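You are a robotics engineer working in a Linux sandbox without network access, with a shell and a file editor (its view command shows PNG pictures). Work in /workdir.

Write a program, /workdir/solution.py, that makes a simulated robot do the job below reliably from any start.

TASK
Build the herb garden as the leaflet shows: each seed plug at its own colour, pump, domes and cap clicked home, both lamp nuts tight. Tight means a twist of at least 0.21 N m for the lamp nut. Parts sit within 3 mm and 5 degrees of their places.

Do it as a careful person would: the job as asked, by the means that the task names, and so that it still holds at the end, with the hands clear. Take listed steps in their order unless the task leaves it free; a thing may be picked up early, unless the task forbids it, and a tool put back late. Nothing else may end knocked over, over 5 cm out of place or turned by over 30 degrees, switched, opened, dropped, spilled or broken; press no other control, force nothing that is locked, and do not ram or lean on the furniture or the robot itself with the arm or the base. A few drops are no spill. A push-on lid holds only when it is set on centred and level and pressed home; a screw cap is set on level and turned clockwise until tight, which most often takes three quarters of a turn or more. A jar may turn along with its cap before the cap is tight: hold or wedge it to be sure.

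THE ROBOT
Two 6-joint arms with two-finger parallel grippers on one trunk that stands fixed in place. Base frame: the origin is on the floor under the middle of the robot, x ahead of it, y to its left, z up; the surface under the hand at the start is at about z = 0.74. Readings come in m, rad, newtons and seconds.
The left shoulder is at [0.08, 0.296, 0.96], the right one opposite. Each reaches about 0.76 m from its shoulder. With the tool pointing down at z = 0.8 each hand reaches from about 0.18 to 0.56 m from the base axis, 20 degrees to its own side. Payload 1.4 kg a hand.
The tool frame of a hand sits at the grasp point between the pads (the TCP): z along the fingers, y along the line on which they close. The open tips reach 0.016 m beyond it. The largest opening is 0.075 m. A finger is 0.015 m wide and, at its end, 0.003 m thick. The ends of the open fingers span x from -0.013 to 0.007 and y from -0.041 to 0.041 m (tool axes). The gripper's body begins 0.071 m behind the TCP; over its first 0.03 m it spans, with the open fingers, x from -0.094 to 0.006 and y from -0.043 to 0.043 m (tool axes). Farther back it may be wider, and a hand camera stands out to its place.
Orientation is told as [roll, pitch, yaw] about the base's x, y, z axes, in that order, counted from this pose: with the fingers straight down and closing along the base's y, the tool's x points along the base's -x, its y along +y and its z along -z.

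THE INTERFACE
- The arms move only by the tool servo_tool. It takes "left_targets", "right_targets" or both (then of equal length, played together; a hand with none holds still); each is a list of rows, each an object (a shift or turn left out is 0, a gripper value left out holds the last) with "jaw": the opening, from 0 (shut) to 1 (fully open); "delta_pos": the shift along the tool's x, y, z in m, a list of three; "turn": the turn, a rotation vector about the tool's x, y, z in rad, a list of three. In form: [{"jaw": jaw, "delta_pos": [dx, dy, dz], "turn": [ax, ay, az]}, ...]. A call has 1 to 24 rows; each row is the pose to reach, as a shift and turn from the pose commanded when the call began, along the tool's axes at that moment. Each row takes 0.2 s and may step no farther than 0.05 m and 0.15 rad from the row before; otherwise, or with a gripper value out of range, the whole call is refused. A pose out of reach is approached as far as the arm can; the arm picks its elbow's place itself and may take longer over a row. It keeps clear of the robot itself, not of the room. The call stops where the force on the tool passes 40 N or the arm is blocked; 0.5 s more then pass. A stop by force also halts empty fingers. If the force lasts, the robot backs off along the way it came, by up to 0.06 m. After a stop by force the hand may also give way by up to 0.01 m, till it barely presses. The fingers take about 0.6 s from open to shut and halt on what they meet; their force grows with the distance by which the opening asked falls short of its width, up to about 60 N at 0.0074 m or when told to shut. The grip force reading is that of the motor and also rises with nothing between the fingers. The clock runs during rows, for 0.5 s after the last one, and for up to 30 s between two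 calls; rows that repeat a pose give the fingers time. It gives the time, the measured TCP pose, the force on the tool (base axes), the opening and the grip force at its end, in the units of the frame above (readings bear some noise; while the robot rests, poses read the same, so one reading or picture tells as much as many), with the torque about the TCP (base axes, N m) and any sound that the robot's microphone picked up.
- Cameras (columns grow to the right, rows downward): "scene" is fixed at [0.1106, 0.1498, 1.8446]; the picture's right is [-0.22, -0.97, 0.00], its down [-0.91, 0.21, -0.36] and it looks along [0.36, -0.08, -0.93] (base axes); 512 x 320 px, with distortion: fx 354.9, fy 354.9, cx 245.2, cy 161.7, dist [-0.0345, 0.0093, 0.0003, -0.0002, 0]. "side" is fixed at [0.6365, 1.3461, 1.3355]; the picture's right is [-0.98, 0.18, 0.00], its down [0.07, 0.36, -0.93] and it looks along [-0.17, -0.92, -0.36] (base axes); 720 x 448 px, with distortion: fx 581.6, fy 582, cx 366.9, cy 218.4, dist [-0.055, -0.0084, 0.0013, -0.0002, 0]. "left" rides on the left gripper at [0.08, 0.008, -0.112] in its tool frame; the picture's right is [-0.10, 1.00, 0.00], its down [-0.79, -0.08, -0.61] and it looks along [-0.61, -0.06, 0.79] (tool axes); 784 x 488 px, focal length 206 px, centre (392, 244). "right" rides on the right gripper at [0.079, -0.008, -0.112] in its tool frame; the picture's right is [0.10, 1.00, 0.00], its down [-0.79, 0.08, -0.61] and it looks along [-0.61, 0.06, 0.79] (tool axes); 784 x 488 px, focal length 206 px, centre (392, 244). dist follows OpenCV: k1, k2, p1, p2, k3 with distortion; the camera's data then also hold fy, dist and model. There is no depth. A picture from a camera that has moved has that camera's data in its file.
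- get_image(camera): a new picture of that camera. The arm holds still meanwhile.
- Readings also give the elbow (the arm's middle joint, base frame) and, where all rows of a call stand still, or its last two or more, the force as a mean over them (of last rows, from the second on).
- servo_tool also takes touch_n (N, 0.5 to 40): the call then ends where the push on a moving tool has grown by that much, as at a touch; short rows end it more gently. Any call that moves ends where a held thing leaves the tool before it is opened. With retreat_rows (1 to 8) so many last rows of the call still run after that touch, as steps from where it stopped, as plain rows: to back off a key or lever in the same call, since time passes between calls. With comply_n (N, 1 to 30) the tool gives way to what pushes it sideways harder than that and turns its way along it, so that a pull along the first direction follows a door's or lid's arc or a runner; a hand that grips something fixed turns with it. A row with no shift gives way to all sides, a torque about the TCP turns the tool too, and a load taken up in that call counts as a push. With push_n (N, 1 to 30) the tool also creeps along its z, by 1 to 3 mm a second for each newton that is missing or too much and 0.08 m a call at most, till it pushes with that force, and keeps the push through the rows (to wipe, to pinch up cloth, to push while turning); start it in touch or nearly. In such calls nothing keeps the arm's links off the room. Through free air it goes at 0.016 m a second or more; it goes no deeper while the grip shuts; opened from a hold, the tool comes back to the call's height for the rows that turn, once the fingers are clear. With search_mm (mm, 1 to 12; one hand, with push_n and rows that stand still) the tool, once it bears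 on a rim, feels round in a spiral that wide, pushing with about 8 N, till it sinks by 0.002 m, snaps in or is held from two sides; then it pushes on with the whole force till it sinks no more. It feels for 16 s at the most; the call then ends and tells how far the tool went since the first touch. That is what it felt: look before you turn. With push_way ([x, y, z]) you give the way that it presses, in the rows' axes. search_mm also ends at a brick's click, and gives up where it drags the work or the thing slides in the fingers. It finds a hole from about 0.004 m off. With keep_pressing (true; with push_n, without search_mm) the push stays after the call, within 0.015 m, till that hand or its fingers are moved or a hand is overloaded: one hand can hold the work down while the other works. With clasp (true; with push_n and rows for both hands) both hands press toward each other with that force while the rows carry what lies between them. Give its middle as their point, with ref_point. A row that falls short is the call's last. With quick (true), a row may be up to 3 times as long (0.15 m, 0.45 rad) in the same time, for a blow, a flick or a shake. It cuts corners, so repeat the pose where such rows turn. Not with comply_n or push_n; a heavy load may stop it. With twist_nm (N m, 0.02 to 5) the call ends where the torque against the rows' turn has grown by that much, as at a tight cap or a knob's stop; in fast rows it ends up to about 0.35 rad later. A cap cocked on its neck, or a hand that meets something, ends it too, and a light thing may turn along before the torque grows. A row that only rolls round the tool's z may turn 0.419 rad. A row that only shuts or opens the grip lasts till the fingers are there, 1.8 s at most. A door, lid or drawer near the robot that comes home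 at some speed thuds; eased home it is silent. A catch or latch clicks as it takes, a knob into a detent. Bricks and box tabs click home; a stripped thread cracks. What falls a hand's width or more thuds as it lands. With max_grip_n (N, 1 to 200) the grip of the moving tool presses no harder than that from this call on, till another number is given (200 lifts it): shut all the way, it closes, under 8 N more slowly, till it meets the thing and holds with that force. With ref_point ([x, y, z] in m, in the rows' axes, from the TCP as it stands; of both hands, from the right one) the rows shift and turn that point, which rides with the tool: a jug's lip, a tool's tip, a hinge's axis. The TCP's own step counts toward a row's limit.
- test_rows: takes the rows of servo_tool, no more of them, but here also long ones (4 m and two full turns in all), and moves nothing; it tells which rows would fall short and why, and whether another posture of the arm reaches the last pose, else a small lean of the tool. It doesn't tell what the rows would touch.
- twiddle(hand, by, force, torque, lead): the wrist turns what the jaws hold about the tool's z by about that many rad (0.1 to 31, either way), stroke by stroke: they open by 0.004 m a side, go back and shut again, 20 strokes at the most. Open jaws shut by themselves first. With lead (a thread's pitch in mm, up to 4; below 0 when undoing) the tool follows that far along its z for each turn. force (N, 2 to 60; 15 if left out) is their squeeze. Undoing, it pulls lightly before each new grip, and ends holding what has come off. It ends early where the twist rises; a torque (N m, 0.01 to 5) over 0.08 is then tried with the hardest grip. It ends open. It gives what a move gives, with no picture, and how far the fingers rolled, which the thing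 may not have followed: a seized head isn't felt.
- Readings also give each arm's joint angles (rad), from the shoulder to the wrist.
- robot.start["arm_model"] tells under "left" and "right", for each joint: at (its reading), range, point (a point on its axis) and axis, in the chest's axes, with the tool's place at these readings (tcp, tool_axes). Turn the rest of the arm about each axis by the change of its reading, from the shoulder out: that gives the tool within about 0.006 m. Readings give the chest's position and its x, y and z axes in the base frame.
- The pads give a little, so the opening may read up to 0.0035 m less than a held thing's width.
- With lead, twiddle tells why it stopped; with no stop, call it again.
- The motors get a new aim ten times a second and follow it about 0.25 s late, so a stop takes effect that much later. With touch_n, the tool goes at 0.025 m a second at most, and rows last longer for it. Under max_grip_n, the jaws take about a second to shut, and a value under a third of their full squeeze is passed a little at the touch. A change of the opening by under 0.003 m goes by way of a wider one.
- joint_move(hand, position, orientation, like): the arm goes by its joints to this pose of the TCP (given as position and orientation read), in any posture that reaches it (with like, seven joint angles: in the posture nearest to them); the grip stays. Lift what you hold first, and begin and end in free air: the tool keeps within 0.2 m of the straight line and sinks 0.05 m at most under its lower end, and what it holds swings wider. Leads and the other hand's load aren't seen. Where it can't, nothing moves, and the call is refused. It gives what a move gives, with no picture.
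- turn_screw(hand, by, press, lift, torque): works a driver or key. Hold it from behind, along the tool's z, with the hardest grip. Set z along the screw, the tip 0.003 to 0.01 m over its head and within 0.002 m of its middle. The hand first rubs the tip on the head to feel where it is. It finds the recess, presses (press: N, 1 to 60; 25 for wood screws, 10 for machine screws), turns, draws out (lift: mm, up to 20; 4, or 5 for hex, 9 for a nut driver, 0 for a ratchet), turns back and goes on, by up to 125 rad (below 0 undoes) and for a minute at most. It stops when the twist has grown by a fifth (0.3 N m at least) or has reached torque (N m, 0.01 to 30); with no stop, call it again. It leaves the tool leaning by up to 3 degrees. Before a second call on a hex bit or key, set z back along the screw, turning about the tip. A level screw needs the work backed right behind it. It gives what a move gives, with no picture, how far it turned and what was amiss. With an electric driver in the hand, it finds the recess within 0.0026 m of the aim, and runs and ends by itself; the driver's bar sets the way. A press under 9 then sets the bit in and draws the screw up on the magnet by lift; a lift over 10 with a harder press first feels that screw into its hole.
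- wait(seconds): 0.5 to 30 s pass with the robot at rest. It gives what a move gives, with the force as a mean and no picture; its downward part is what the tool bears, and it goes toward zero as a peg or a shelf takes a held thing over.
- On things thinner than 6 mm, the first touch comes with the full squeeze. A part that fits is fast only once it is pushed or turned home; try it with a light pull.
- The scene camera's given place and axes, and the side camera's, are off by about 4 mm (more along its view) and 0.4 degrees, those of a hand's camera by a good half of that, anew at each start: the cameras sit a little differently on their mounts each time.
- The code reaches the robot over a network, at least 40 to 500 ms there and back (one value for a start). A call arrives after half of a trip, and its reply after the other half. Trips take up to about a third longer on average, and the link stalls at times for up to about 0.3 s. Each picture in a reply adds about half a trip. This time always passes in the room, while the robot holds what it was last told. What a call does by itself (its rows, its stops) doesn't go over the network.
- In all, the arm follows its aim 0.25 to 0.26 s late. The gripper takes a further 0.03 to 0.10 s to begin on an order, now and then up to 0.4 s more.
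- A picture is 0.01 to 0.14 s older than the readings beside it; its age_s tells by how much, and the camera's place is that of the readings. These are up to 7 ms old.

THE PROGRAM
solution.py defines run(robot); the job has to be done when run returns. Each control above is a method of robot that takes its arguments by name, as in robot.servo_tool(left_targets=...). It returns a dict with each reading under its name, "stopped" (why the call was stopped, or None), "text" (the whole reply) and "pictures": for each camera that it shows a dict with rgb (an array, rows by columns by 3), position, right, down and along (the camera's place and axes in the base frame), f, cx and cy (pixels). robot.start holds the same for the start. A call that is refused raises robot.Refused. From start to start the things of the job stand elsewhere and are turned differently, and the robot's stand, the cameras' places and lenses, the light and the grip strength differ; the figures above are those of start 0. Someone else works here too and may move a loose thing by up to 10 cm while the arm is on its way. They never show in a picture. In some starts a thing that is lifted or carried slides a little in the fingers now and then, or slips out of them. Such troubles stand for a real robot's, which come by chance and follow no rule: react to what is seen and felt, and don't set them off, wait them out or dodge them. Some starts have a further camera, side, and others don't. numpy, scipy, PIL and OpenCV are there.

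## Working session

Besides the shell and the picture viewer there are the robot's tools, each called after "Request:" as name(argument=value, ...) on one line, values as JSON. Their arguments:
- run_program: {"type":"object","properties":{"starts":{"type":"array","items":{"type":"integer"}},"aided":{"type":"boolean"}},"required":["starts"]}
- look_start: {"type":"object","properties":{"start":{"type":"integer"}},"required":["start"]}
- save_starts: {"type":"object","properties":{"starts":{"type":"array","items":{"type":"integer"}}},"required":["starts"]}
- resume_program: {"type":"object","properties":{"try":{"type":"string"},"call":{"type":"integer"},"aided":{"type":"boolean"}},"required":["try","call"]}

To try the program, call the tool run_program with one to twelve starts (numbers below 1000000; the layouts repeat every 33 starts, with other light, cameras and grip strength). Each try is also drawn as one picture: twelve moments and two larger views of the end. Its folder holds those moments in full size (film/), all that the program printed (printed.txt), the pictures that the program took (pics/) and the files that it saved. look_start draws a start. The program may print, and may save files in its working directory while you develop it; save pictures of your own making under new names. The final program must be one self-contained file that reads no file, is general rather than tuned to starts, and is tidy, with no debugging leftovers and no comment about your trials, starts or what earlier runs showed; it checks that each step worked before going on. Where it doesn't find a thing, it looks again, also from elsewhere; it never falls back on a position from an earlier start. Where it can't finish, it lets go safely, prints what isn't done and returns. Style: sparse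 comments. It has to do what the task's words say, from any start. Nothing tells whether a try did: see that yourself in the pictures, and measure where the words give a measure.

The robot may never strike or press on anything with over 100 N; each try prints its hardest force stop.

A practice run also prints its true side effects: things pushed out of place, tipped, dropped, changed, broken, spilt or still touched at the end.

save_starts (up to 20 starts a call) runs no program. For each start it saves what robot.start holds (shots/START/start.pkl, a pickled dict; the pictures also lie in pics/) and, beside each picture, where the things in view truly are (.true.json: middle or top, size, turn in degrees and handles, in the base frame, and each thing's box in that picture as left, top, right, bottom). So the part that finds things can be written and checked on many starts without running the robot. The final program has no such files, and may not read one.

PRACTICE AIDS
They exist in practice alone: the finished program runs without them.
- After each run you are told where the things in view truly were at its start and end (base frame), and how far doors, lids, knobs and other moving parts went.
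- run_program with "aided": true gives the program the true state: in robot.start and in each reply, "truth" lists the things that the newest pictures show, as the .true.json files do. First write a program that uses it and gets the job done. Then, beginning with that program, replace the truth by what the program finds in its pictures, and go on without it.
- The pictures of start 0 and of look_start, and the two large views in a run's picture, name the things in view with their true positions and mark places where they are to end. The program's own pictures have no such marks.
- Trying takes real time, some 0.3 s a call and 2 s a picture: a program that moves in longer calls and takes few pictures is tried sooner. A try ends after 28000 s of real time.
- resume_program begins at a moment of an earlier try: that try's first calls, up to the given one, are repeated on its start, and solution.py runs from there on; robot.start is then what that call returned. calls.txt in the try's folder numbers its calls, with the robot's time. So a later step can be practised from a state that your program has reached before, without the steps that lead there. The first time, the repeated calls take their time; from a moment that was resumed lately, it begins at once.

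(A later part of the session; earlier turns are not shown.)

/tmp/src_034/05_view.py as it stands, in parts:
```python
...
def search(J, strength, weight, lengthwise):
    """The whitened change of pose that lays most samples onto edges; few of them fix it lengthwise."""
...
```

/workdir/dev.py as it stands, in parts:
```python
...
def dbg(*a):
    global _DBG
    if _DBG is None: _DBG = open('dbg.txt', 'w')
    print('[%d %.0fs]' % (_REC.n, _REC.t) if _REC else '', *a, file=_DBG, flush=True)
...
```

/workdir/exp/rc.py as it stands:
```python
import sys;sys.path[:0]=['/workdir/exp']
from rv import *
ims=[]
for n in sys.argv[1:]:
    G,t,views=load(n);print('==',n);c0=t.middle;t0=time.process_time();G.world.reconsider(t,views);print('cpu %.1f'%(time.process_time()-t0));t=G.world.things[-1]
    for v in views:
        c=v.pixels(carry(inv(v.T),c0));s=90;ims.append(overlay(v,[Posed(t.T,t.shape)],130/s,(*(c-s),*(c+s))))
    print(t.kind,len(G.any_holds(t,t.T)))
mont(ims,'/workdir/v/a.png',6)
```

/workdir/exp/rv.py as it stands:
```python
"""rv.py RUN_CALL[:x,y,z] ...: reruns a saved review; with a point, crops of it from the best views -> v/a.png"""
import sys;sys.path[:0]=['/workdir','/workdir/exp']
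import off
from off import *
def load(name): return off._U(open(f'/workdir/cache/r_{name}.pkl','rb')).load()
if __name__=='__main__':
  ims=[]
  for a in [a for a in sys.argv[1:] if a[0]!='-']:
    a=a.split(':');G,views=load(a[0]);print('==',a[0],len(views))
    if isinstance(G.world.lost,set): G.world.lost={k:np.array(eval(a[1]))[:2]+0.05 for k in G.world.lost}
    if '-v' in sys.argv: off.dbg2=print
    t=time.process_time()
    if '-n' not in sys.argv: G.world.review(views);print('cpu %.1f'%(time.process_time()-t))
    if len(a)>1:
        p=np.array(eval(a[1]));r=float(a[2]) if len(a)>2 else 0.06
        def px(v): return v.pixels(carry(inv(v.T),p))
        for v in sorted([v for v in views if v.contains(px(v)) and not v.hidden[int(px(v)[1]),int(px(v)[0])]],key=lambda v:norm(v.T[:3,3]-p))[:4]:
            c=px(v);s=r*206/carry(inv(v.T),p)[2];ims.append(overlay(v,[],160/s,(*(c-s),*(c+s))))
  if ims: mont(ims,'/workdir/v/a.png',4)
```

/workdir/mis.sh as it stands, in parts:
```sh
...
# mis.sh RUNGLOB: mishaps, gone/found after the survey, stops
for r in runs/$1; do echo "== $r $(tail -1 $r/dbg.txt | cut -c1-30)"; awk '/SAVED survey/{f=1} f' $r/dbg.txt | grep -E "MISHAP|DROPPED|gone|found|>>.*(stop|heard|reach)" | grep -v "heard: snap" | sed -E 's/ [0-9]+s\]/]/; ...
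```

Request:
run_program(starts=[264,265,266,267,268,269,270,272])

```text
start 264: the program ran to its end; ended at 823 s after 491 calls; force stops 0; side effects: none; picture: runs/046_start264/film.png
truly, at the start (base frame, m): garden tank middle [0.56, 0.069, 0.775], turned -77.0 degrees; pod deck middle [0.441, 0.367, 0.751], turned 3.0 degrees; pod basket middle [0.605, 0.493, 0.764], turned 143.0 degrees; basil seed plug middle [0.423, -0.075, 0.77], turned 12.0 degrees; pod basket middle [0.477, 0.553, 0.764], turned 85.0 degrees; thyme seed plug middle [0.496, -0.166, 0.776], turned -90.0 degrees; pod basket middle [0.729, 0.317, 0.764], turned -17.0 degrees; dill seed plug middle [0.664, -0.163, 0.751], turned 77.0 degrees; pod basket middle [0.349, 0.539, 0.764], turned 40.0 degrees; chive seed plug middle [0.376, -0.166, 0.776], turned -90.0 degrees; lamp bar middle [0.316, 0.064, 0.748], turned -94.0 degrees; lamp post middle [0.571, -0.321, 0.835], turned -117.0 degrees; lamp post middle [0.646, -0.359, 0.835], turned -117.0 degrees; water pump middle [0.391, 0.247, 0.758], turned 167.0 degrees; pod dome middle [0.324, -0.245, 0.758], turned 64.0 degrees; pod dome middle [0.408, -0.262, 0.758], turned -93.0 degrees
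truly, at the end (base frame, m): garden tank middle [0.444, 0.056, 0.775], turned -94.0 degrees; pod deck middle [0.444, 0.056, 0.813], turned -94.0 degrees; pod basket middle [0.605, 0.493, 0.764], turned 143.0 degrees; basil seed plug middle [0.422, -0.346, 0.77], turned -18.0 degrees; pod basket middle [0.477, 0.553, 0.764], turned 85.0 degrees; thyme seed plug middle [0.496, -0.165, 0.776], turned -90.0 degrees; pod basket middle [0.729, 0.317, 0.764], turned -17.0 degrees; dill seed plug middle [0.664, -0.163, 0.751], turned 77.0 degrees; pod basket middle [0.349, 0.539, 0.764], turned 40.0 degrees; chive seed plug middle [0.376, -0.165, 0.776], turned -90.0 degrees; lamp bar middle [0.444, 0.055, 0.938], turned -94.0 degrees; lamp post middle [0.455, 0.222, 0.867], turned -6.0 degrees; lamp post middle [0.434, -0.109, 0.867], turned -96.0 degrees; water pump middle [0.444, 0.056, 0.766], turned -93.0 degrees; pod dome middle [0.315, -0.244, 0.758], turned 64.0 degrees; pod dome middle [0.408, -0.264, 0.758], turned -87.0 degrees
skipped ()

start 265: the program ran to its end; ended at 2600 s after 1644 calls; force stops 0; side effects: herbs cap is still touched; picture: runs/046_start265/film.png
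truly, at the start (base frame, m): garden tank middle [0.589, -0.003, 0.775], turned 97.0 degrees; pod deck middle [0.425, 0.261, 0.751], turned -2.0 degrees; pod basket middle [0.473, 0.514, 0.764], turned 170.0 degrees; basil seed plug middle [0.355, -0.067, 0.77], turned 102.0 degrees; pod basket middle [0.279, 0.4, 0.764], turned -152.0 degrees; thyme seed plug middle [0.506, -0.196, 0.751], turned 163.0 degrees; pod basket middle [0.673, 0.353, 0.764], turned -165.0 degrees; dill seed plug middle [0.538, -0.317, 0.77], turned -33.0 degrees; pod basket middle [0.454, 0.407, 0.764], turned 160.0 degrees; chive seed plug middle [0.343, -0.317, 0.77], turned 158.0 degrees; lamp bar middle [0.288, -0.035, 0.748], turned -89.0 degrees; lamp post middle [0.524, -0.485, 0.835], turned -82.0 degrees; lamp post middle [0.607, -0.473, 0.835], turned -82.0 degrees; water pump middle [0.369, 0.062, 0.758], turned 62.0 degrees; pod dome middle [0.364, -0.419, 0.758], turned 91.0 degrees; pod dome middle [0.449, -0.353, 0.758], turned -58.0 degrees
truly, at the end (base frame, m): garden tank middle [0.415, -0.004, 0.775], turned 89.0 degrees; pod deck middle [0.414, -0.003, 0.813], turned 89.0 degrees; pod basket middle [0.416, 0.114, 0.795], turned 32.0 degrees; basil seed plug middle [0.412, -0.123, 0.805], turned 82.0 degrees; pod basket middle [0.413, -0.062, 0.795], turned 128.0 degrees; thyme seed plug middle [0.412, -0.062, 0.805], turned 62.0 degrees; pod basket middle [0.414, 0.054, 0.795], turned 167.0 degrees; dill seed plug middle [0.414, 0.053, 0.805], turned 12.0 degrees; pod basket middle [0.412, -0.122, 0.795], turned 99.0 degrees; chive seed plug middle [0.415, 0.113, 0.805], turned -153.0 degrees; lamp bar middle [0.289, -0.034, 0.748], turned -89.0 degrees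; lamp post middle [0.524, -0.485, 0.835], turned -82.0 degrees; lamp post middle [0.607, -0.473, 0.835], turned -82.0 degrees; water pump middle [0.415, -0.004, 0.766], turned 89.0 degrees; pod dome middle [0.414, 0.054, 0.829], turned -125.0 degrees; pod dome middle [0.412, -0.122, 0.829], turned -40.0 degrees
 2715, in call
    if s.t > _CAP: raise RuntimeError('sim time cap')
                   ^^^^^^^^^^^^^^^^^^^^^^^^^^^^^^^^^^
RuntimeError: sim time cap

start 266: the program ran to its end; ended at 2601 s after 1669 calls; force stops 0; side effects: herbs dome4 is still touched; picture: runs/046_start266/film.png
truly, at the start (base frame, m): garden tank middle [0.51, -0.02, 0.775], turned -90.0 degrees; pod deck middle [0.501, 0.261, 0.751], turned 5.0 degrees; pod basket middle [0.321, 0.374, 0.764], turned 76.0 degrees; basil seed plug middle [0.42, -0.275, 0.776], turned -90.0 degrees; pod basket middle [0.771, 0.351, 0.764], turned 36.0 degrees; thyme seed plug middle [0.464, -0.23, 0.77], turned 1.0 degrees; pod basket middle [0.64, 0.123, 0.764], turned -5.0 degrees; dill seed plug middle [0.658, -0.25, 0.77], turned 82.0 degrees; pod basket middle [0.431, 0.443, 0.764], turned -135.0 degrees; chive seed plug middle [0.365, -0.187, 0.77], turned 3.0 degrees; lamp bar middle [0.294, 0.002, 0.748], turned -89.0 degrees; lamp post middle [0.55, -0.481, 0.835], turned -84.0 degrees; lamp post middle [0.633, -0.471, 0.835], turned -84.0 degrees; water pump middle [0.388, 0.08, 0.758], turned -62.0 degrees; pod dome middle [0.356, -0.43, 0.758], turned 86.0 degrees; pod dome middle [0.396, -0.349, 0.758], turned -71.0 degrees
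truly, at the end (base frame, m): garden tank middle [0.414, -0.003, 0.775], turned -91.0 degrees; pod deck middle [0.413, -0.002, 0.813], turned -90.0 degrees; pod basket middle [0.413, 0.055, 0.795], turned 4.0 degrees; basil seed plug middle [0.414, 0.117, 0.805], turned 143.0 degrees; pod basket middle [0.413, -0.12, 0.795], turned -56.0 degrees; thyme seed plug middle [0.414, 0.055, 0.805], turned -169.0 degrees; pod basket middle [0.413, 0.116, 0.795], turned 80.0 degrees; dill seed plug middle [0.413, -0.059, 0.805], turned 116.0 degrees; pod basket middle [0.414, -0.06, 0.795], turned 24.0 degrees; chive seed plug middle [0.413, -0.118, 0.805], turned 1.0 degrees; lamp bar middle [0.294, 0.0, 0.748], turned -89.0 degrees; lamp post middle [0.55, -0.481, 0.835], turned -84.0 degrees; lamp post middle [0.633, -0.471, 0.835], turned -84.0 degrees; water pump middle [0.414, -0.003, 0.766], turned -90.0 degrees; pod dome middle [0.356, -0.43, 0.758], turned 86.0 degrees; pod dome middle [0.413, 0.116, 0.829], turned 48.0 degrees
 2715, in call
    if s.t > _CAP: raise RuntimeError('sim time cap')
                   ^^^^^^^^^^^^^^^^^^^^^^^^^^^^^^^^^^
RuntimeError: sim time cap

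start 267: the program ran to its end; ended at 2601 s after 1391 calls; force stops 0; side effects: none; picture: runs/046_start267/film.png
truly, at the start (base frame, m): garden tank middle [0.576, 0.036, 0.775], turned -100.0 degrees; pod deck middle [0.499, 0.31, 0.751], turned -6.0 degrees; pod basket middle [0.721, 0.387, 0.764], turned 2.0 degrees; basil seed plug middle [0.359, -0.121, 0.77], turned 130.0 degrees; pod basket middle [0.381, 0.46, 0.764], turned 33.0 degrees; thyme seed plug middle [0.414, -0.136, 0.77], turned 68.0 degrees; pod basket middle [0.411, 0.53, 0.764], turned 11.0 degrees; dill seed plug middle [0.647, -0.217, 0.751], turned -104.0 degrees; pod basket middle [0.559, 0.473, 0.764], turned -166.0 degrees; chive seed plug middle [0.36, -0.225, 0.776], turned -90.0 degrees; lamp bar middle [0.295, 0.017, 0.748], turned -90.0 degrees; lamp post middle [0.458, -0.396, 0.835], turned -107.0 degrees; lamp post middle [0.539, -0.42, 0.835], turned -107.0 degrees; water pump middle [0.404, 0.189, 0.758], turned 23.0 degrees; pod dome middle [0.327, -0.336, 0.758], turned -11.0 degrees; pod dome middle [0.421, -0.303, 0.758], turned -83.0 degrees
truly, at the end (base frame, m): garden tank middle [0.424, 0.004, 0.775], turned -89.0 degrees; pod deck middle [0.424, 0.005, 0.813], turned -89.0 degrees; pod basket middle [0.424, 0.062, 0.795], turned -37.0 degrees; basil seed plug middle [0.425, 0.122, 0.805], turned -170.0 degrees; pod basket middle [0.424, 0.122, 0.795], turned 48.0 degrees; thyme seed plug middle [0.425, 0.062, 0.805], turned 119.0 degrees; pod basket middle [0.426, -0.053, 0.795], turned -67.0 degrees; dill seed plug middle [0.426, -0.053, 0.805], turned -144.0 degrees; pod basket middle [0.426, -0.112, 0.795], turned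 -80.0 degrees; chive seed plug middle [0.426, -0.113, 0.805], turned -81.0 degrees; lamp bar middle [0.296, 0.015, 0.748], turned -90.0 degrees; lamp post middle [0.458, -0.396, 0.835], turned -107.0 degrees; lamp post middle [0.539, -0.42, 0.835], turned -107.0 degrees; water pump middle [0.424, 0.004, 0.766], turned 92.0 degrees; pod dome middle [0.327, -0.336, 0.758], turned -11.0 degrees; pod dome middle [0.421, -0.303, 0.758], turned -83.0 degrees
 2715, in call
    if s.t > _CAP: raise RuntimeError('sim time cap')
                   ^^^^^^^^^^^^^^^^^^^^^^^^^^^^^^^^^^
RuntimeError: sim time cap

start 268: the program ran to its end; ended at 672 s after 410 calls; force stops 0; side effects: none; picture: runs/046_start268/film.png
truly, at the start (base frame, m): garden tank middle [0.55, -0.076, 0.775], turned -97.0 degrees; pod deck middle [0.453, 0.197, 0.751], turned -177.0 degrees; pod basket middle [0.297, 0.434, 0.764], turned 41.0 degrees; basil seed plug middle [0.402, -0.341, 0.776], turned -89.0 degrees; pod basket middle [0.432, 0.299, 0.764], turned 73.0 degrees; thyme seed plug middle [0.462, -0.34, 0.776], turned -89.0 degrees; pod basket middle [0.435, 0.411, 0.764], turned 28.0 degrees; dill seed plug middle [0.672, -0.337, 0.77], turned 117.0 degrees; pod basket middle [0.75, 0.292, 0.764], turned -14.0 degrees; chive seed plug middle [0.342, -0.341, 0.776], turned -89.0 degrees; lamp bar middle [0.305, -0.095, 0.748], turned -90.0 degrees; lamp post middle [0.491, -0.513, 0.835], turned -84.0 degrees; lamp post middle [0.575, -0.504, 0.835], turned -84.0 degrees; water pump middle [0.403, 0.016, 0.758], turned -96.0 degrees; pod dome middle [0.339, -0.557, 0.758], turned 165.0 degrees; pod dome middle [0.41, -0.408, 0.758], turned -90.0 degrees
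truly, at the end (base frame, m): garden tank middle [0.436, -0.048, 0.775], turned -87.0 degrees; pod deck middle [0.435, -0.047, 0.813], turned -87.0 degrees; pod basket middle [0.297, 0.434, 0.764], turned 41.0 degrees; basil seed plug middle [0.402, -0.341, 0.776], turned -89.0 degrees; pod basket middle [0.432, 0.299, 0.764], turned 73.0 degrees; thyme seed plug middle [0.462, -0.34, 0.776], turned -89.0 degrees; pod basket middle [0.435, 0.411, 0.764], turned 28.0 degrees; dill seed plug middle [0.672, -0.337, 0.77], turned 117.0 degrees; pod basket middle [0.75, 0.292, 0.764], turned -14.0 degrees; chive seed plug middle [0.342, -0.341, 0.776], turned -89.0 degrees; lamp bar middle [0.436, -0.047, 0.938], turned -87.0 degrees; lamp post middle [0.427, 0.118, 0.867], turned 3.0 degrees; lamp post middle [0.446, -0.214, 0.867], turned -89.0 degrees; water pump middle [0.436, -0.048, 0.766], turned 93.0 degrees; pod dome middle [0.339, -0.557, 0.758], turned 165.0 degrees; pod dome middle [0.41, -0.408, 0.758], turned -90.0 degrees
skipped ()

start 269: the program ran to its end; ended at 2473 s after 1365 calls; force stops 0; side effects: none; picture: runs/046_start269/film.png
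truly, at the start (base frame, m): garden tank middle [0.534, -0.011, 0.775], turned 98.0 degrees; pod deck middle [0.431, 0.26, 0.751], turned -5.0 degrees; pod basket middle [0.292, 0.38, 0.764], turned -65.0 degrees; basil seed plug middle [0.42, -0.275, 0.776], turned -90.0 degrees; pod basket middle [0.392, 0.436, 0.764], turned -78.0 degrees; thyme seed plug middle [0.546, -0.233, 0.77], turned -112.0 degrees; pod basket middle [0.32, 0.483, 0.764], turned -137.0 degrees; dill seed plug middle [0.704, -0.296, 0.77], turned 82.0 degrees; pod basket middle [0.615, 0.455, 0.764], turned -48.0 degrees; chive seed plug middle [0.36, -0.275, 0.776], turned -90.0 degrees; lamp bar middle [0.295, -0.022, 0.748], turned -93.0 degrees; lamp post middle [0.397, -0.472, 0.835], turned -107.0 degrees; lamp post middle [0.478, -0.496, 0.835], turned -107.0 degrees; water pump middle [0.377, 0.149, 0.758], turned -106.0 degrees; pod dome middle [0.322, -0.352, 0.758], turned -97.0 degrees; pod dome middle [0.389, -0.35, 0.758], turned -160.0 degrees
truly, at the end (base frame, m): garden tank middle [0.43, 0.002, 0.775], turned 90.0 degrees; pod deck middle [0.429, 0.001, 0.813], turned 90.0 degrees; pod basket middle [0.428, -0.117, 0.795], turned 93.0 degrees; basil seed plug middle [0.429, -0.117, 0.805], turned -92.0 degrees; pod basket middle [0.429, -0.057, 0.795], turned -141.0 degrees; thyme seed plug middle [0.429, -0.057, 0.805], turned -85.0 degrees; pod basket middle [0.429, 0.06, 0.795], turned 159.0 degrees; dill seed plug middle [0.428, 0.061, 0.805], turned -155.0 degrees; pod basket middle [0.43, 0.12, 0.795], turned -89.0 degrees; chive seed plug middle [0.43, 0.119, 0.805], turned -61.0 degrees; lamp bar middle [0.295, -0.022, 0.748], turned -93.0 degrees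; lamp post middle [0.397, -0.472, 0.835], turned -107.0 degrees; lamp post middle [0.478, -0.496, 0.835], turned -107.0 degrees; water pump middle [0.43, 0.002, 0.766], turned -90.0 degrees; pod dome middle [0.429, -0.057, 0.829], turned -29.0 degrees; pod dome middle [0.298, 0.027, 0.776], turned 154.0 degrees
skipped ('dill plug', 'chive dome', 'cap')

start 270: the program ran to its end; ended at 1758 s after 931 calls; force stops 0; side effects: none; picture: runs/046_start270/film.png
truly, at the start (base frame, m): garden tank middle [0.553, -0.023, 0.775], turned -89.0 degrees; pod deck middle [0.468, 0.262, 0.751], turned 2.0 degrees; pod basket middle [0.359, 0.44, 0.764], turned 8.0 degrees; basil seed plug middle [0.426, -0.168, 0.77], turned 76.0 degrees; pod basket middle [0.308, 0.361, 0.764], turned 81.0 degrees; thyme seed plug middle [0.644, -0.241, 0.77], turned -35.0 degrees; pod basket middle [0.45, 0.458, 0.764], turned -138.0 degrees; dill seed plug middle [0.589, -0.254, 0.776], turned 117.0 degrees; pod basket middle [0.528, 0.439, 0.764], turned 142.0 degrees; chive seed plug middle [0.354, -0.342, 0.77], turned 162.0 degrees; lamp bar middle [0.291, 0.0, 0.748], turned -87.0 degrees; lamp post middle [0.508, -0.493, 0.835], turned -61.0 degrees; lamp post middle [0.582, -0.451, 0.835], turned -61.0 degrees; water pump middle [0.452, 0.055, 0.758], turned 91.0 degrees; pod dome middle [0.301, -0.403, 0.758], turned 34.0 degrees; pod dome middle [0.426, -0.352, 0.758], turned -101.0 degrees
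truly, at the end (base frame, m): garden tank middle [0.42, 0.002, 0.775], turned -90.0 degrees; pod deck middle [0.419, 0.003, 0.813], turned -90.0 degrees; pod basket middle [0.419, 0.06, 0.795], turned -40.0 degrees; basil seed plug middle [0.42, 0.121, 0.805], turned 146.0 degrees; pod basket middle [0.419, 0.12, 0.795], turned 19.0 degrees; thyme seed plug middle [0.419, 0.061, 0.805], turned 1.0 degrees; pod basket middle [0.417, -0.116, 0.795], turned 22.0 degrees; dill seed plug middle [0.419, -0.057, 0.805], turned 157.0 degrees; pod basket middle [0.419, -0.056, 0.795], turned 81.0 degrees; chive seed plug middle [0.418, -0.115, 0.805], turned -159.0 degrees; lamp bar middle [0.291, 0.0, 0.748], turned -87.0 degrees; lamp post middle [0.508, -0.493, 0.835], turned -61.0 degrees; lamp post middle [0.582, -0.451, 0.835], turned -61.0 degrees; water pump middle [0.42, 0.002, 0.766], turned 90.0 degrees; pod dome middle [0.417, -0.116, 0.829], turned 133.0 degrees; pod dome middle [0.419, 0.06, 0.829], turned -41.0 degrees
skipped ('basil plug', 'cap')

start 272: the program ran to its end; ended at 758 s after 480 calls; force stops 0; side effects: none; picture: runs/046_start272/film.png
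truly, at the start (base frame, m): garden tank middle [0.534, 0.012, 0.775], turned -100.0 degrees; pod deck middle [0.381, 0.295, 0.751], turned -2.0 degrees; pod basket middle [0.279, 0.5, 0.764], turned -110.0 degrees; basil seed plug middle [0.375, -0.138, 0.77], turned 160.0 degrees; pod basket middle [0.471, 0.407, 0.764], turned 71.0 degrees; thyme seed plug middle [0.437, -0.224, 0.776], turned -90.0 degrees; pod basket middle [0.406, 0.428, 0.764], turned -82.0 degrees; dill seed plug middle [0.547, -0.247, 0.776], turned -60.0 degrees; pod basket middle [0.389, 0.497, 0.764], turned 50.0 degrees; chive seed plug middle [0.259, -0.281, 0.751], turned 0.0 degrees; lamp bar middle [0.241, 0.01, 0.748], turned -91.0 degrees; lamp post middle [0.352, -0.425, 0.835], turned -67.0 degrees; lamp post middle [0.43, -0.393, 0.835], turned -67.0 degrees; water pump middle [0.325, 0.158, 0.758], turned 43.0 degrees; pod dome middle [0.262, -0.332, 0.758], turned -112.0 degrees; pod dome middle [0.332, -0.306, 0.758], turned -100.0 degrees
truly, at the end (base frame, m): garden tank middle [0.409, 0.0, 0.775], turned -89.0 degrees; pod deck middle [0.408, 0.0, 0.813], turned -89.0 degrees; pod basket middle [0.279, 0.5, 0.764], turned -110.0 degrees; basil seed plug middle [0.517, -0.341, 0.77], turned 119.0 degrees; pod basket middle [0.558, 0.437, 0.764], turned 71.0 degrees; thyme seed plug middle [0.437, -0.224, 0.776], turned -90.0 degrees; pod basket middle [0.406, 0.428, 0.764], turned -82.0 degrees; dill seed plug middle [0.547, -0.247, 0.776], turned -60.0 degrees; pod basket middle [0.389, 0.497, 0.764], turned 50.0 degrees; chive seed plug middle [0.259, -0.281, 0.751], turned 0.0 degrees; lamp bar middle [0.409, 0.0, 0.938], turned -90.0 degrees; lamp post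 middle [0.41, -0.166, 0.867], turned -91.0 degrees; lamp post middle [0.407, 0.165, 0.867], turned -2.0 degrees; water pump middle [0.409, 0.0, 0.766], turned -89.0 degrees; pod dome middle [0.262, -0.332, 0.758], turned -112.0 degrees; pod dome middle [0.332, -0.306, 0.758], turned -100.0 degrees
skipped ()
```

```bash
cd /workdir; cat > dg.sh <<'E'
#!/bin/bash
# dg.sh RUNGLOB: compact digest of drops and recoveries
for r in runs/$1; do echo; echo "== $r"; awk '/SAVED survey/{f=1} f' $r/dbg.txt | grep -E "MISHAP|DROPPED|found|reconsid|SAVED|missing \['" | python3 -c "
import sys,re
on=0;out=[]
for l in sys.stdin:
    m=re.match(r'\[(\d+) \d+s\] (.*)',l);n,t=m[1],re.sub(r'\s+',' ',m[2]).replace('[ ','[').replace(' ]',']')
    if t.startswith('DROPPED'): on=1;print();print(n,'D',t[8:],end=' ');continue
    if t.startswith('SAVED'):
        if on: print('OK',n,end='')
        on=0;continue
    if not on: print();print(end='  ');on=1
    if t.startswith('found'): t='f'+n+' '+t[6:].replace('0.','.')
    elif t.startswith('recons'): m=re.search(r\"was (\S+) \[\('(\S+)', \[.*?, .*?, (.*?)\]\",t);t=f'r{n} {m[2]} z{m[3]}'
    elif t.startswith('TOUR'): t='?'
    else: t='M'+n+' '+' '.join(t.split()[-3:])
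    print(t,end='; ')
"; done
E
chmod +x dg.sh; ./dg.sh "046_*" | cut -c1-520
```

```text
== runs/046_start264

72 D nut left [0.398 0.285 0.786] M74 move was stopped; M75 move was stopped; f100 nut [.399 .283 .739] .72 0; r108 0.72 z1.0; OK 135
  M173 the way down; M196 the way down; OK 247
371 D nut left [0.453 0.315 0.989] M373 move was stopped; M374 move was stopped; f399 nut [.499 .379 .739] .67 0; r406 0.71 z1.0; OK 424
433 D nut right [0.432 -0.205 0.952] M435 move was stopped; M436 move was stopped; f461 nut [.347 -.273 .74] .43 0; r468 0.72 z1.0; OK 488
== runs/046_start265

  M42 gripped as planned; M101 it was seen; f126 nut [.451 -.026 .74] .68 0; r133 0.71 z1.0; OK 149
238 D basket left [0.433 0.081 0.93] M240 move was stopped; M241 move was stopped; f266 basket [.435 .08 .808] .48 1; r274 0.49 z1.0; OK 291
318 D basket left [0.491 0.306 0.875] M320 move was stopped; M321 move was stopped; f346 basket [.478 .371 .75] .66 77; r353 0.69 z0.2; OK 369
395 D thyme right [0.433 -0.092 0.966] M397 move was stopped; M398 move was stopped; f423 thyme [.44 -.099 .808] .66 0; r430 0.61 z1.0; M442 its way down; OK 457
465 D dill right [0.493 -0.076 0.912] M467 move was stopped; M468 move was stopped; f493 dill [.49 -.076 .74] .43 0; r501 0.46 z1.0; OK 520
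550 D dome right [0.413 -0.108 0.919] M552 move was stopped; M553 move was stopped; r586 0.68 z1.0; OK 593
620 D dome right [0.435 -0.323 0.865] M622 move was stopped; M623 move was stopped; f648 dome [.421 -.313 .739] .83 0; r656 0.88 z1.0; OK 678
724 D cap left [0.439 0.165 0.906] M726 move was stopped; M727 move was stopped; f752 cap [.44 .162 .81] .75 2; r760 0.62 z-1.0; M918 into its place; M1038 into its place; M1176 into its place; M1177 into its place; M1355 into its place; M1519 with its place; 
== runs/046_start266

205 D basket left [0.414 0.121 0.891] M207 move was stopped; M208 move was stopped; f233 basket [.412 .141 .757] .31 70; r240 0.29 z0.3; M240 where it is; f264 basket [.413 .147 .802] .26 1; r272 0.27 z0.3; M283 its way down; M290 its way down; M295 it should be; M296 it should be; r335 0.49 z1.0; OK 337
364 D basket left [0.415 -0.058 0.895] M366 move was stopped; M367 move was stopped; f392 basket [.428 -.037 .758] .34 70; r399 0.41 z0.2; M399 where it is; f423 basket [.416 -.067 .818] .39 74; r431 0.71 z0.5; OK 455
499 D basil right [0.441 -0.243 0.932] M501 move was stopped; M502 move was stopped; f527 basil [.44 -.242 .752] .46 69; r534 0.55 z0.4; OK 596
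609 D thyme right [0.434 -0.011 0.945] M611 move was stopped; M612 move was stopped; f637 thyme [.429 -.019 .815] .59 85; r644 0.64 z0.1; OK 666
754 D dome right [0.415 0.062 0.877] M756 move was stopped; M757 move was stopped; r789 0.80 z1.0; OK 795
806 D dome right [0.545 -0.363 0.792] M808 move was stopped; M809 move was stopped; f834 dome [.48 -.362 .746] .81 0; r841 0.84 z1.0; M863 its way down; M902 its way down; M910 its way down; M911 its way down; M961 its way down; M974 its way down; M982 its way down; M983 its way down; M1055 its way down; M1064 its way down; M1083 its way down; M1084 its way down; M1162 its way down; M1171 its way down; M1251 into its place; M1252 into its place; M1266 UP dill dome; M1291 it was seen; f1315 dome [.297 .066 .764] .61
== runs/046_start267

166 D basket left [0.421 0.117 0.891] M168 move was stopped; M169 move was stopped; f194 basket [.417 .133 .747] .29 5; r202 0.18 z0.2; M211 it should be; M221 its way down; M226 it should be; M227 it should be; f258 basket [.43 .138 .76] .25 69; r266 0.23 z0.1; M268 it was seen; f292 basket [.727 .393 .775] .35 78; r295 0.14 z0.2; M297 it was seen; f321 basket [.416 .095 .818] .60 77; f321 basket [.273 .104 .768] .35 78; r329 0.56 z0.2; r337 0.54 z0.2; M371 it should be; OK 383
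392 D basket right [0.418 0.059 0.893] M394 move was stopped; M395 move was stopped; f421 basket [.431 .06 .745] .31 4; r429 0.28 z1.0; M443 its way down; M450 its way down; OK 464
  M481 to be found; f505 basket [.447 .043 .818] .59 75; r512 0.74 z0.2; OK 529
560 D thyme left [0.428 0.062 0.905] M562 move was stopped; M563 move was stopped; ?; ?; f630 thyme [.456 .103 .815] .19 77; r638 0.16 z0.1; M638 to be found; r669 0.06 z1.0; M669 to be found; ?; ?; ?; M736 to be found; r768 0.03 z-0.0; M768 to be found; M770 UP thyme plug; ?; OK 828
838 D chive right [0.43 -0.116 0.9] M840 move was stopped; M841 move was stopped; ?; r874 0.04 z1.0; M874 to be found; ?; r906 0.05 z1.0; M906 to be found; ?; r938 0.03 z0.0; M938 to be found; ?; r970 0.03 z0.2; M970 to be found; M972 UP chive plug; ?; r1002 0.04 z1.0; 
1010 D dome right [0.389 -0.114 0.899] M1012 move was stopped; M1013 move was stopped; f1038 dome [.407 -.029 .815] .62 2; ?; r1046 0.75 z1.0; M1059 its way down; M1067 its way down; M1075 its way down; M1076 its way down; f1112 chive [.457 -.072 .813] .21 77; ?; r1120 0.16 z0.2; M1136 its way down; M1146 its way down; M1154 its way down; M1155 its way down; ?; M1203 its way down; M1211 its way down; M1221 its way down; M1222 its way down; f1258 chive [.475 -.09 .815] .18 77; ?; r1266 0.14 z0.2; M1279 its way down;
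== runs/046_start268

58 D nut right [0.314 -0.459 0.787] M60 move was stopped; M61 move was stopped; f86 nut [.318 -.463 .74] .57 0; r93 0.68 z1.0; OK 108
284 D nut left [0.331 0.308 0.877] M286 move was stopped; M287 move was stopped; f312 nut [.333 .308 .739] .73 0; r320 0.69 z1.0; OK 340
351 D nut right [0.427 -0.215 0.989] M353 move was stopped; M354 move was stopped; r386 0.66 z1.0; OK 407
== runs/046_start269

143 D basket left [0.421 0.236 0.918] M145 move was stopped; M146 move was stopped; f171 basket [.398 .23 .751] .72 77; r179 0.59 z0.2; M198 in its place; OK 226
273 D basket left [0.419 0.121 0.884] M275 move was stopped; M276 move was stopped; r308 0.39 z1.0; OK 310
321 D basil right [0.414 -0.117 0.896] M323 move was stopped; M324 move was stopped; f349 basil [.419 -.107 .836] .60 106; r357 0.72 z-0.3; OK 391
422 D dill right [0.671 -0.296 0.926] M424 move was stopped; M425 move was stopped; f450 dill [.662 -.3 .749] .65 86; r458 0.62 z0.1; M482 in its place; M510 it was seen; r542 0.22 z1.0; M542 to be found; r573 0.11 z1.0; M573 to be found; M575 UP dill plug; r606 0.25 z1.0; OK 628
635 D dome right [0.416 -0.11 0.906] M637 move was stopped; M638 move was stopped; f663 dome [.377 -.006 .828] .70 92; f663 dill [.445 .105 .818] .18 81; r670 0.75 z-0.0; r676 0.07 z1.0; M693 it was seen; f718 dome [.293 .029 .756] .37 4; ?; r725 0.56 z-0.0; OK 750
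781 D dome right [0.373 -0.081 0.937] M783 move was stopped; M784 move was stopped; f809 dome [.373 -.088 .828] .51 82; f809 dome [.289 .014 .777] .40 94; f809 dill [.433 .012 .818] .20 83; r816 0.51 z0.0; r822 0.58 z0.0; r830 0.20 z0.1; f852 dome [.282 .016 .774] .48 86; ?; r859 0.63 z0.0; M859 the dome down; f884 dome [.37 -.089 .829] .45 82; f884 dome [.285 .015 .776] .44 91; ?; r891 0.52 z0.1; r898 0.57 z-0.0; M898 the dome down; f923 dome [.372 -.087 .827] .43 81; f923 dome [.29 .03 .756] .36 6; ?; r930 0.53 z
  M1008 it was seen; f1033 dome [.29 .031 .756] .36 7; ?; r1040 0.61 z0.0; M1045 it was seen; f1070 dome [.29 .03 .756] .36 5; ?; r1077 0.61 z0.0; M1082 it was seen; f1107 dome [.286 .016 .778] .41 96; ?; r1114 0.61 z0.0; M1119 it was seen; f1144 dome [.285 .016 .776] .40 94; ?; r1151 0.61 z0.0; M1156 it was seen; M1158 UP chive dome; f1181 dome [.284 .016 .774] .41 89; ?; r1188 0.62 z0.0; 
1198 D cap left [0.415 -0.003 0.869] M1200 move was stopped; M1201 move was stopped; f1226 dome [.286 .016 .777] .43 95; f1226 cap [.399 -.074 .825] .41 93; ?; r1233 0.63 z0.0; r1239 0.54 z0.0; M1239 where it is; f1263 dome [.286 .017 .777] .42 93; f1263 cap [.4 -.073 .825] .35 91; ?; r1270 0.56 z-0.0; r1279 0.56 z0.0; M1279 where it is; f1304 dome [.284 .017 .775] .44 90; f1304 cap [.4 -.072 .825] .43 93; ?; r1311 0.56 z-0.0; r1319 0.65 z0.0; M1319 where it is; f1343 dome [.284 .016 .775] .43 90; f1343 cap [.399 -
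== runs/046_start270

177 D basket left [0.43 0.089 0.919] M179 move was stopped; M180 move was stopped; f205 basket [.43 .073 .82] .35 77; r213 0.59 z0.5; OK 229
259 D basket left [0.455 0.455 0.865] M261 move was stopped; M262 move was stopped; f287 basket [.465 .462 .751] .75 77; r294 0.74 z0.2; M296 it was seen; f320 basket [.464 .462 .751] .69 77; r327 0.74 z0.2; OK 346
355 D basil left [0.427 0.124 0.903] M357 move was stopped; M358 move was stopped; r391 0.03 z0.1; M391 to be found; r423 0.15 z1.0; M423 to be found; r455 0.07 z0.1; M455 to be found; r487 0.02 z0.0; M487 to be found; M489 UP basil plug; ?; OK 532
544 D dill right [0.423 -0.057 0.895] M546 move was stopped; M547 move was stopped; f572 dill [.438 -.091 .816] .59 86; ?; r579 0.65 z0.1; OK 602
634 D dome right [0.297 -0.064 0.792] M636 move was stopped; OK 667
707 D dome right [0.488 -0.36 0.794] M709 move was stopped; M710 move was stopped; f735 dome [.497 -.361 .74] .88 0; ?; r742 0.90 z1.0; OK 765
797 D cap left [0.468 0.198 0.883] M799 move was stopped; M800 move was stopped; f825 cap [.498 .286 .742] .29 1; ?; r832 0.18 z1.0; M832 to be found; f856 cap [.294 .002 .771] .22 86; ?; r863 0.16 z0.3; M863 to be found; f887 cap [.298 -.077 .771] .18 86; ?; r894 0.10 z-0.1; M894 to be found; f919 cap [.506 .287 .749] .19 76; ?; r926 0.25 z-1.0; M926 to be found; M928 GIVEN UP cap; 
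== runs/046_start272

76 D nut right [0.387 -0.287 0.775] M78 move was stopped; M79 move was stopped; f104 nut [.393 -.287 .74] .71 0; r111 0.71 z1.0; OK 126
309 D nut left [0.492 0.441 0.862] M311 move was stopped; M312 move was stopped; f337 nut [.493 .441 .739] .75 0; f337 basket [.563 .439 .74] .55 0; r345 0.78 z1.0; r349 0.65 z1.0; OK 370
378 D nut right [0.402 -0.189 1.017] M380 move was stopped; M381 move was stopped; f406 nut [.397 -.196 .764] .62 67; r411 0.66 z1.0; M413 it was seen; f437 nut [.398 -.198 .765] .58 75; r442 0.67 z1.0; OK 477
```

```bash
cd /workdir; (timeout 560 python exp/rep.py 046_start270 391; timeout 200 python exp/rep.py 046_start270 825 832;  timeout 200 python exp/rep.py 046_start265 760; timeout 200 python exp/rep.py 046_start266 841) 2>&1 | tail -8 & (timeout 200 python exp/rep.py 046_start267 1046;timeout 200 python exp/rep.py 046_start267 588 866 874; timeout 200 python exp/rep.py 046_start269 542; timeout 200 python exp/rep.py 046_start269 859 ) 2>&1 | tail -8; wait
```

```text
saved 046_start270 391
saved 046_start270 825
saved 046_start270 832
saved 046_start265 760
saved 046_start266 841
  File "sol", line 2668, in build
  File "sol", line 1780, in inspect
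  File "sol", line 1647, in glance
  File "sol", line 1464, in picture
  File "<string>", line 15, in call
AssertionError: (739, 'servo_tool', 'get_image')
saved 046_start269 542
saved 046_start269 859
```

```bash
cd /workdir && sed -i 's/s=90;ims.append(overlay(v,\[Posed(t.T,t.shape)\],130\/s/s=int(os.environ.get("S",90));ims.append(overlay(v,[Posed(t.T,t.shape)]*("N" not in os.environ),130\/s/' exp/rc.py && S=55 N=1 timeout 300 python exp/rc.py 046_start270_391 046_start269_542 046_start270_832 046_start265_760 046_start266_841 046_start269_859 | cut -c1-200
```

```text
== 046_start270_391
reconsidered basil was 0.41 [('0.03', [0.1, 1.0, 0.1]), ('0.02', [0.6, -0.8, 0.2]), ('0.02', [0.6, -0.8, 0.2]), ('0.02', [0.7, -0.7, 0.0]), ('0.02', [0.5, -0.8, 0.1]), ('0.02', [-0.9, 0.4, 0.0])]
cpu 1.8
basket 160
== 046_start269_542
reconsidered dill was 0.52 [('0.22', [0.1, -0.0, 1.0]), ('0.25', [0.1, 0.1, 1.0]), ('0.04', [1.0, -0.2, 0.1]), ('0.24', [0.1, -0.1, 1.0]), ('0.24', [0.1, -0.1, 1.0]), ('0.04', [1.0, -0.2, 0.1])]
cpu 1.8
basil 163
== 046_start270_832
reconsidered cap was 0.18 [('0.18', [-0.0, -0.0, 1.0]), ('0.26', [0.0, 0.0, -1.0]), ('0.25', [0.0, 0.0, -1.0]), ('0.25', [0.0, 0.0, -1.0]), ('0.25', [0.0, 0.0, -1.0]), ('0.25', [0.0, 0.0, -1.0])]
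cpu 0.6
dome 152
== 046_start265_760
reconsidered cap was 0.45 [('0.62', [0.0, -0.0, -1.0]), ('0.45', [-0.0, -0.0, 1.0]), ('0.46', [-0.0, 0.0, 1.0]), ('0.46', [-0.0, 0.0, 1.0]), ('0.46', [-0.0, 0.0, 1.0]), ('0.45', [-0.0, 0.0, 1.0])]
cpu 0.9
cap 70
== 046_start266_841
reconsidered dome was 0.84 [('0.84', [0.0, -0.0, 1.0]), ('0.84', [0.0, -0.0, 1.0]), ('0.86', [-0.0, 0.0, -1.0]), ('0.86', [-0.0, 0.0, -1.0]), ('0.47', [1.0, -0.0, -0.1]), ('0.47', [0.9, -0.4, -0.1])]
cpu 0.6
dome 90
== 046_start269_859
reconsidered dome was 0.39 [('0.62', [-0.4, -0.9, 0.0]), ('0.60', [-0.5, -0.9, 0.1]), ('0.60', [-0.4, -0.9, 0.0]), ('0.51', [0.4, 0.9, 0.1]), ('0.48', [0.5, 0.9, -0.1]), ('0.46', [0.4, 0.9, -0.0])]
cpu 0.7
dome 34
```

View /workdir/v/a.png

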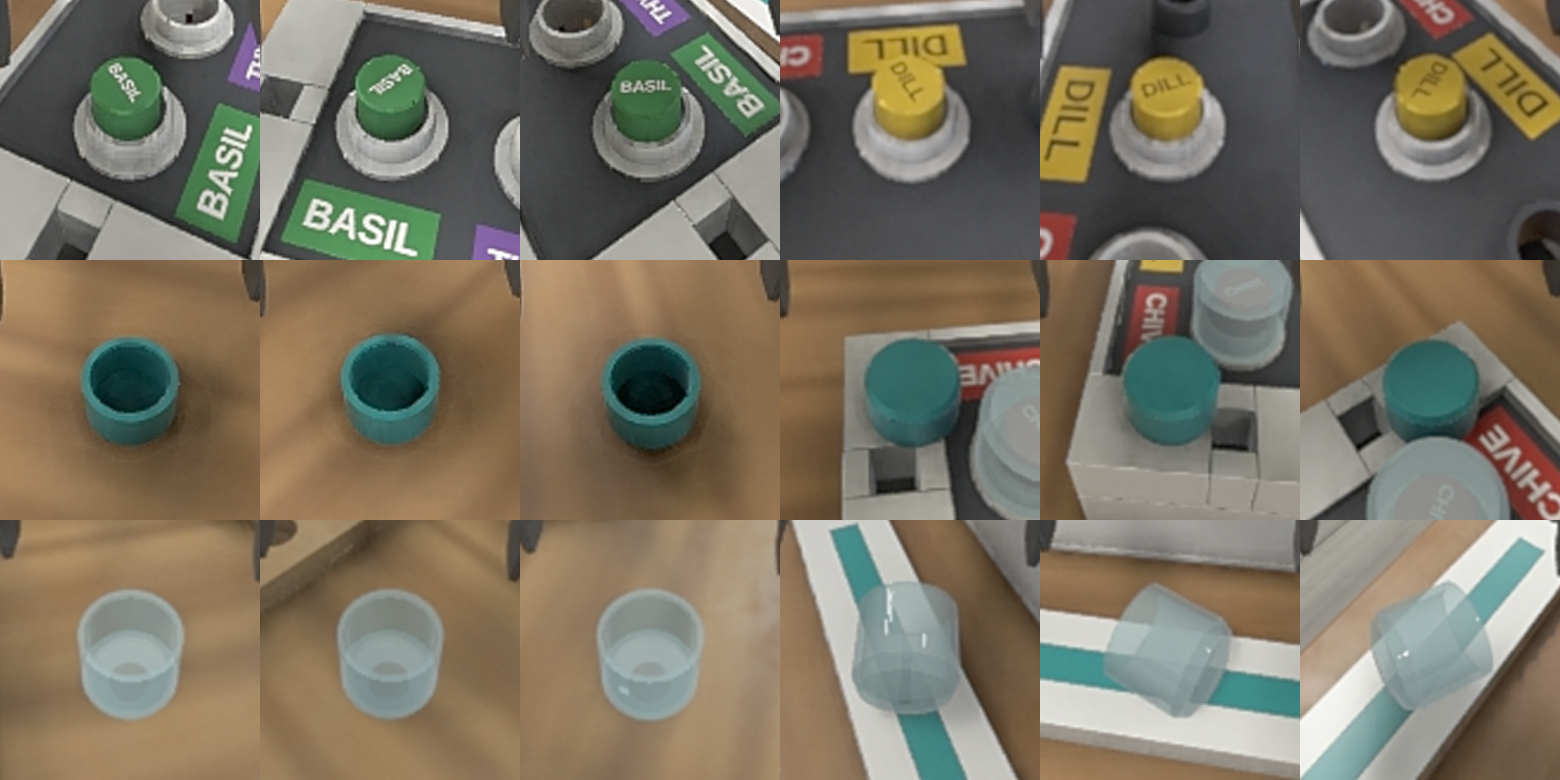

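```bash
cd /workdir && cat src/03_solids.py; grep -A14 "^\[4[78][0-9] " runs/046_start269/dbg.txt | awk '/\[47[6-9]|\[48[0-2]|\[50[0-9]|\[510/' | cut -c1-170 | uniq | tail -22
```

```text
# ---------------------------------------------------------------- shapes

def line(a, b):
    """Edge samples, each a point and the stretch of edge that it stands for."""
    n = int(np.clip(norm(b - a) / (1.5 * MM), 1, 60))
    return np.c_[a + np.outer((np.arange(n) + 0.5) / n, b - a), np.tile((b - a) / n, (n, 1))]


class Polytope:
    """The convex hull of some corners."""

    def __init__(self, corners, pairs=None):
        self.corners = np.array(corners, float) * MM
        self.planes = np.unique(ConvexHull(self.corners).equations.round(7), axis=0)
        if pairs is None:
            on = np.abs(self.corners @ self.planes[:, :3].T + self.planes[:, 3]) < 1e-6
            pairs = np.argwhere(np.triu(on.astype(int) @ on.T, 1) >= 2)
        self.samples = np.vstack([np.zeros((0, 6))] + [line(self.corners[i], self.corners[j]) for i, j in pairs])

    def edges(self, eye):
        return self.samples

    def span(self, eye, rays):
        """Where rays enter and leave, and how far the faces there look up."""
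        slope = self.planes[:, :3] @ rays.T + 1e-15
        t = -(self.planes[:, :3] @ eye + self.planes[:, 3])[:, None] / slope
        enter, leave = np.where(slope < 0, t, -9), np.where(slope > 0, t, 9)
        return enter.max(0), leave.min(0), self.planes[enter.argmax(0), 2], self.planes[leave.argmin(0), 2]

    def distance(self, points, topless=False):
        planes = self.planes[self.planes[:, 2] < 0.99] if topless else self.planes
        return (planes[:, :3] @ points.T + planes[:, 3:]).max(0)


class Round:
    """An upright cylinder or cone."""

    def __init__(self, low, high, width, top_width=None, x=0):
        self.z = np.array([low, high]) * MM
        self.r = np.array([width, top_width or width]) * MM / 2
        self.centre = EX * x * MM
        self.flare = (self.r[1] - self.r[0]) / (self.z[1] - self.z[0])
        n = int(np.clip(self.r.max() * 4000, 16, 80))
        turn = np.arange(n) * 2 * np.pi / n
        out = np.c_[np.cos(turn), np.sin(turn), 0 * turn]
        self.samples = np.vstack([np.c_[self.centre + r * out + z * EZ, cross(EZ, out) * r * turn[1]]
                                  for r, z in zip(self.r, self.z)])
        self.corners = self.samples[:, :3]

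    def edges(self, eye):
        x, y, z = eye - self.centre
        c = (self.r[0] + self.flare * (z - self.z[0])) / (np.hypot(x, y) + 1e-9)
        limbs = []
        for turn in np.arctan2(y, x) + np.arccos(c) * np.array([-1, 1]) if abs(c) < 1 else ():
            limbs.append(line(*(self.centre + np.c_[self.r * np.cos(turn), self.r * np.sin(turn), self.z])))
        return np.vstack([self.samples] + limbs)

    def span(self, eye, rays):
        x, y, z = eye - self.centre
        dx, dy, dz = rays.T + 1e-15
        radius, growth = self.r[0] + self.flare * (z - self.z[0]), self.flare * dz
        a, b = dx * dx + dy * dy - growth ** 2, x * dx + y * dy - radius * growth
        root = np.sqrt(np.maximum(b * b - a * (x * x + y * y - radius ** 2), 0))
        enter = np.where((a < 0) & (growth < 0), -9, (-b - root) / a)
        leave = np.where((a < 0) & (growth > 0), 9, (-b + root) / a)
        ends = (self.z[:, None] - z) / dz
        first, last, side = ends.min(0), ends.max(0), -self.flare / np.hypot(1, self.flare)
        return (np.maximum(enter, first), np.minimum(leave, last),
                np.where(first > enter, -np.sign(dz), side), np.where(last < leave, np.sign(dz), side))

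    def distance(self, points, topless=False):
        x, y, z = (points - self.centre).T
        side = (np.hypot(x, y) - self.r[0] - self.flare * (z - self.z[0])) / np.hypot(1, self.flare)
        return np.maximum(side, self.z[0] - z if topless else np.maximum(self.z[0] - z, z - self.z[1]))


def box(length, width, low, high, x=0, y=0):
    return Polytope(list(itertools.product((x - length / 2, x + length / 2),
                                           (y - width / 2, y + width / 2), (low, high))))


Solid = namedtuple('Solid', 'colour body pockets', defaults=[()])


class Shape:
    """Coloured convex solids with pockets cut into them."""

    def __init__(self, *solids, smooth=False):
        self.solids, self.smooth = solids, smooth
        self.pieces = list(dict.fromkeys(p for s in solids for p in (s.body, *s.pockets)))
        self.corners = np.vstack([s.body.corners for s in solids])
        self.low, self.high = self.corners.min(0), self.corners.max(0)
        self.centre = (self.low + self.high) / 2
        self.radius = norm(self.corners - self.centre, axis=1).max()
        self.levers = norm((self.high - self.centre) * (1 - np.eye(3)), axis=1)
        self.millimetre = MM / np.r_[1, 1, 1, self.levers]

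    def points(self):
        """Points about 6 mm apart on its edges."""
        points = np.vstack([self.corners] + [s.body.edges(EX)[:, :3] for s in self.solids])
        return points[np.unique((points / (6 * MM)).round(), axis=0, return_index=True)[1]]

    def edges(self, eye):
        return np.vstack([piece.edges(eye) for piece in self.pieces])

    def cast(self, eye, rays):
        """Depth and shaded colour of what each ray meets."""
        depth, colour = np.full(len(rays), 9.0), np.zeros((len(rays), 3))
        spans = {piece: piece.span(eye, rays) for piece in self.pieces}
        for solid in self.solids:
            t, end, up, _ = spans[solid.body]
            for pocket in solid.pockets:
                enter, leave, _, floor = spans[pocket]
                within = (enter < t + 1e-6) & (t < leave)
                t, up = np.where(within, leave, t), np.where(within, -floor, up)
            hit = (t > 0) & (t < end - 1e-6) & (t < depth)
            depth[hit] = t[hit]
            colour[hit] = np.outer(0.88 + 0.1 * up[hit], solid.colour)
        return depth, colour

    def distance(self, points):
        return np.min([np.max([s.body.distance(points)] + [-p.distance(points, True) for p in s.pockets], axis=0)
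                       for s in self.solids], axis=0)
[476 764s]   line up  [0.646 2.699] turn 0.00 tilt [-1.358 -0.553] height 6.8
[477 766s]   line up  [1.006 0.567] turn 0.00 tilt [-1.872 -0.072] height 6.0
[478 767s]   sunk 6.8
[479 769s]   down [1.8   0.275 3.656]
[482 771s]     sought dill 0.85 0.89 [-1.346  4.49   6.007  3.406 -1.95  10.112]
[482 771s]     look r tank 0.99/107/3 deck 0.92/237/21 bar 0.84/172/0 bask 0.90/61/3 BASKET 0.85/63/5 DILL 0.89/46/0
[482 771s]   in seat [-3.498  0.872  7.626] [-0.001 -4.745]
[482 771s] MISHAP dill plug the dill does not sit in its place
[507 805s] TOUR missing []
[507 805s]   in seat [-4.47   0.658 11.403] [ 0.707 -2.062]
[507 805s] pick dill left lean 10 cost 0.4 [0.421 0.067 0.787]
[510 812s]     look l tank 0.91/153/2 deck 0.88/153/5 bar 0.89/340/2 bask 0.92/85/3 DILL 0.60/59/1
[510 812s] MISHAP dill plug the dill is not where it was seen
```

```bash
cd /workdir && (for a in "046_start265 586" "046_start265 656" "046_start266 789" "046_start269 670 725" "046_start269 816 822" "046_start270 742"; do timeout 200 python exp/rep.py $a; done 2>&1 | grep -E "saved|Error") & cd /workdir; (for a in "046_start269 1239" "046_start267 588 630 638" "046_start272 411" "046_start264 406" "046_start266 233 240" "046_start267 194 202"; do timeout 200 python exp/rep.py $a; done 2>&1 | grep -E "saved|Error"); wait; grep -E "seat\?" runs/046_*/dbg.txt | awk '$NF>0.15' | sed -E 's/runs.046_start//; s/.dbg.txt:/ /; s/ [0-9]+s\] in its seat\?//; s/(\.[0-9][0-9])[0-9]+/\1/' | tr '\n' ';'
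```

```text
saved 046_start265 586
saved 046_start265 656
saved 046_start266 789
saved 046_start269 670
saved 046_start269 725
saved 046_start269 816
saved 046_start269 822
saved 046_start270 742
saved 046_start269 1239
saved 046_start267 588
saved 046_start267 630
saved 046_start267 638
saved 046_start272 411
saved 046_start264 406
saved 046_start266 233
saved 046_start266 240
saved 046_start267 194
saved 046_start267 202
265 [578 0.68;266 [233 0.20;266 [264 0.20;266 [327 0.65;266 [392 0.18;266 [423 0.15;266 [782 0.77;267 [194 0.16;267 [258 0.17;267 [292 0.21;267 [588 0.43;267 [609 0.39;267 [630 0.39;267 [662 0.45;267 [694 0.44;267 [715 0.40;267 [736 0.44;267 [760 0.48;267 [792 0.40;267 [866 0.58;267 [899 0.54;267 [930 0.60;267 [963 0.60;267 [994 0.61;268 [379 0.49;269 [301 0.65;269 [534 0.45;269 [566 0.47;269 [598 0.48;270 [383 0.48;270 [416 0.46;270 [447 0.46;270 [480 0.47;270 [511 0.44;
```

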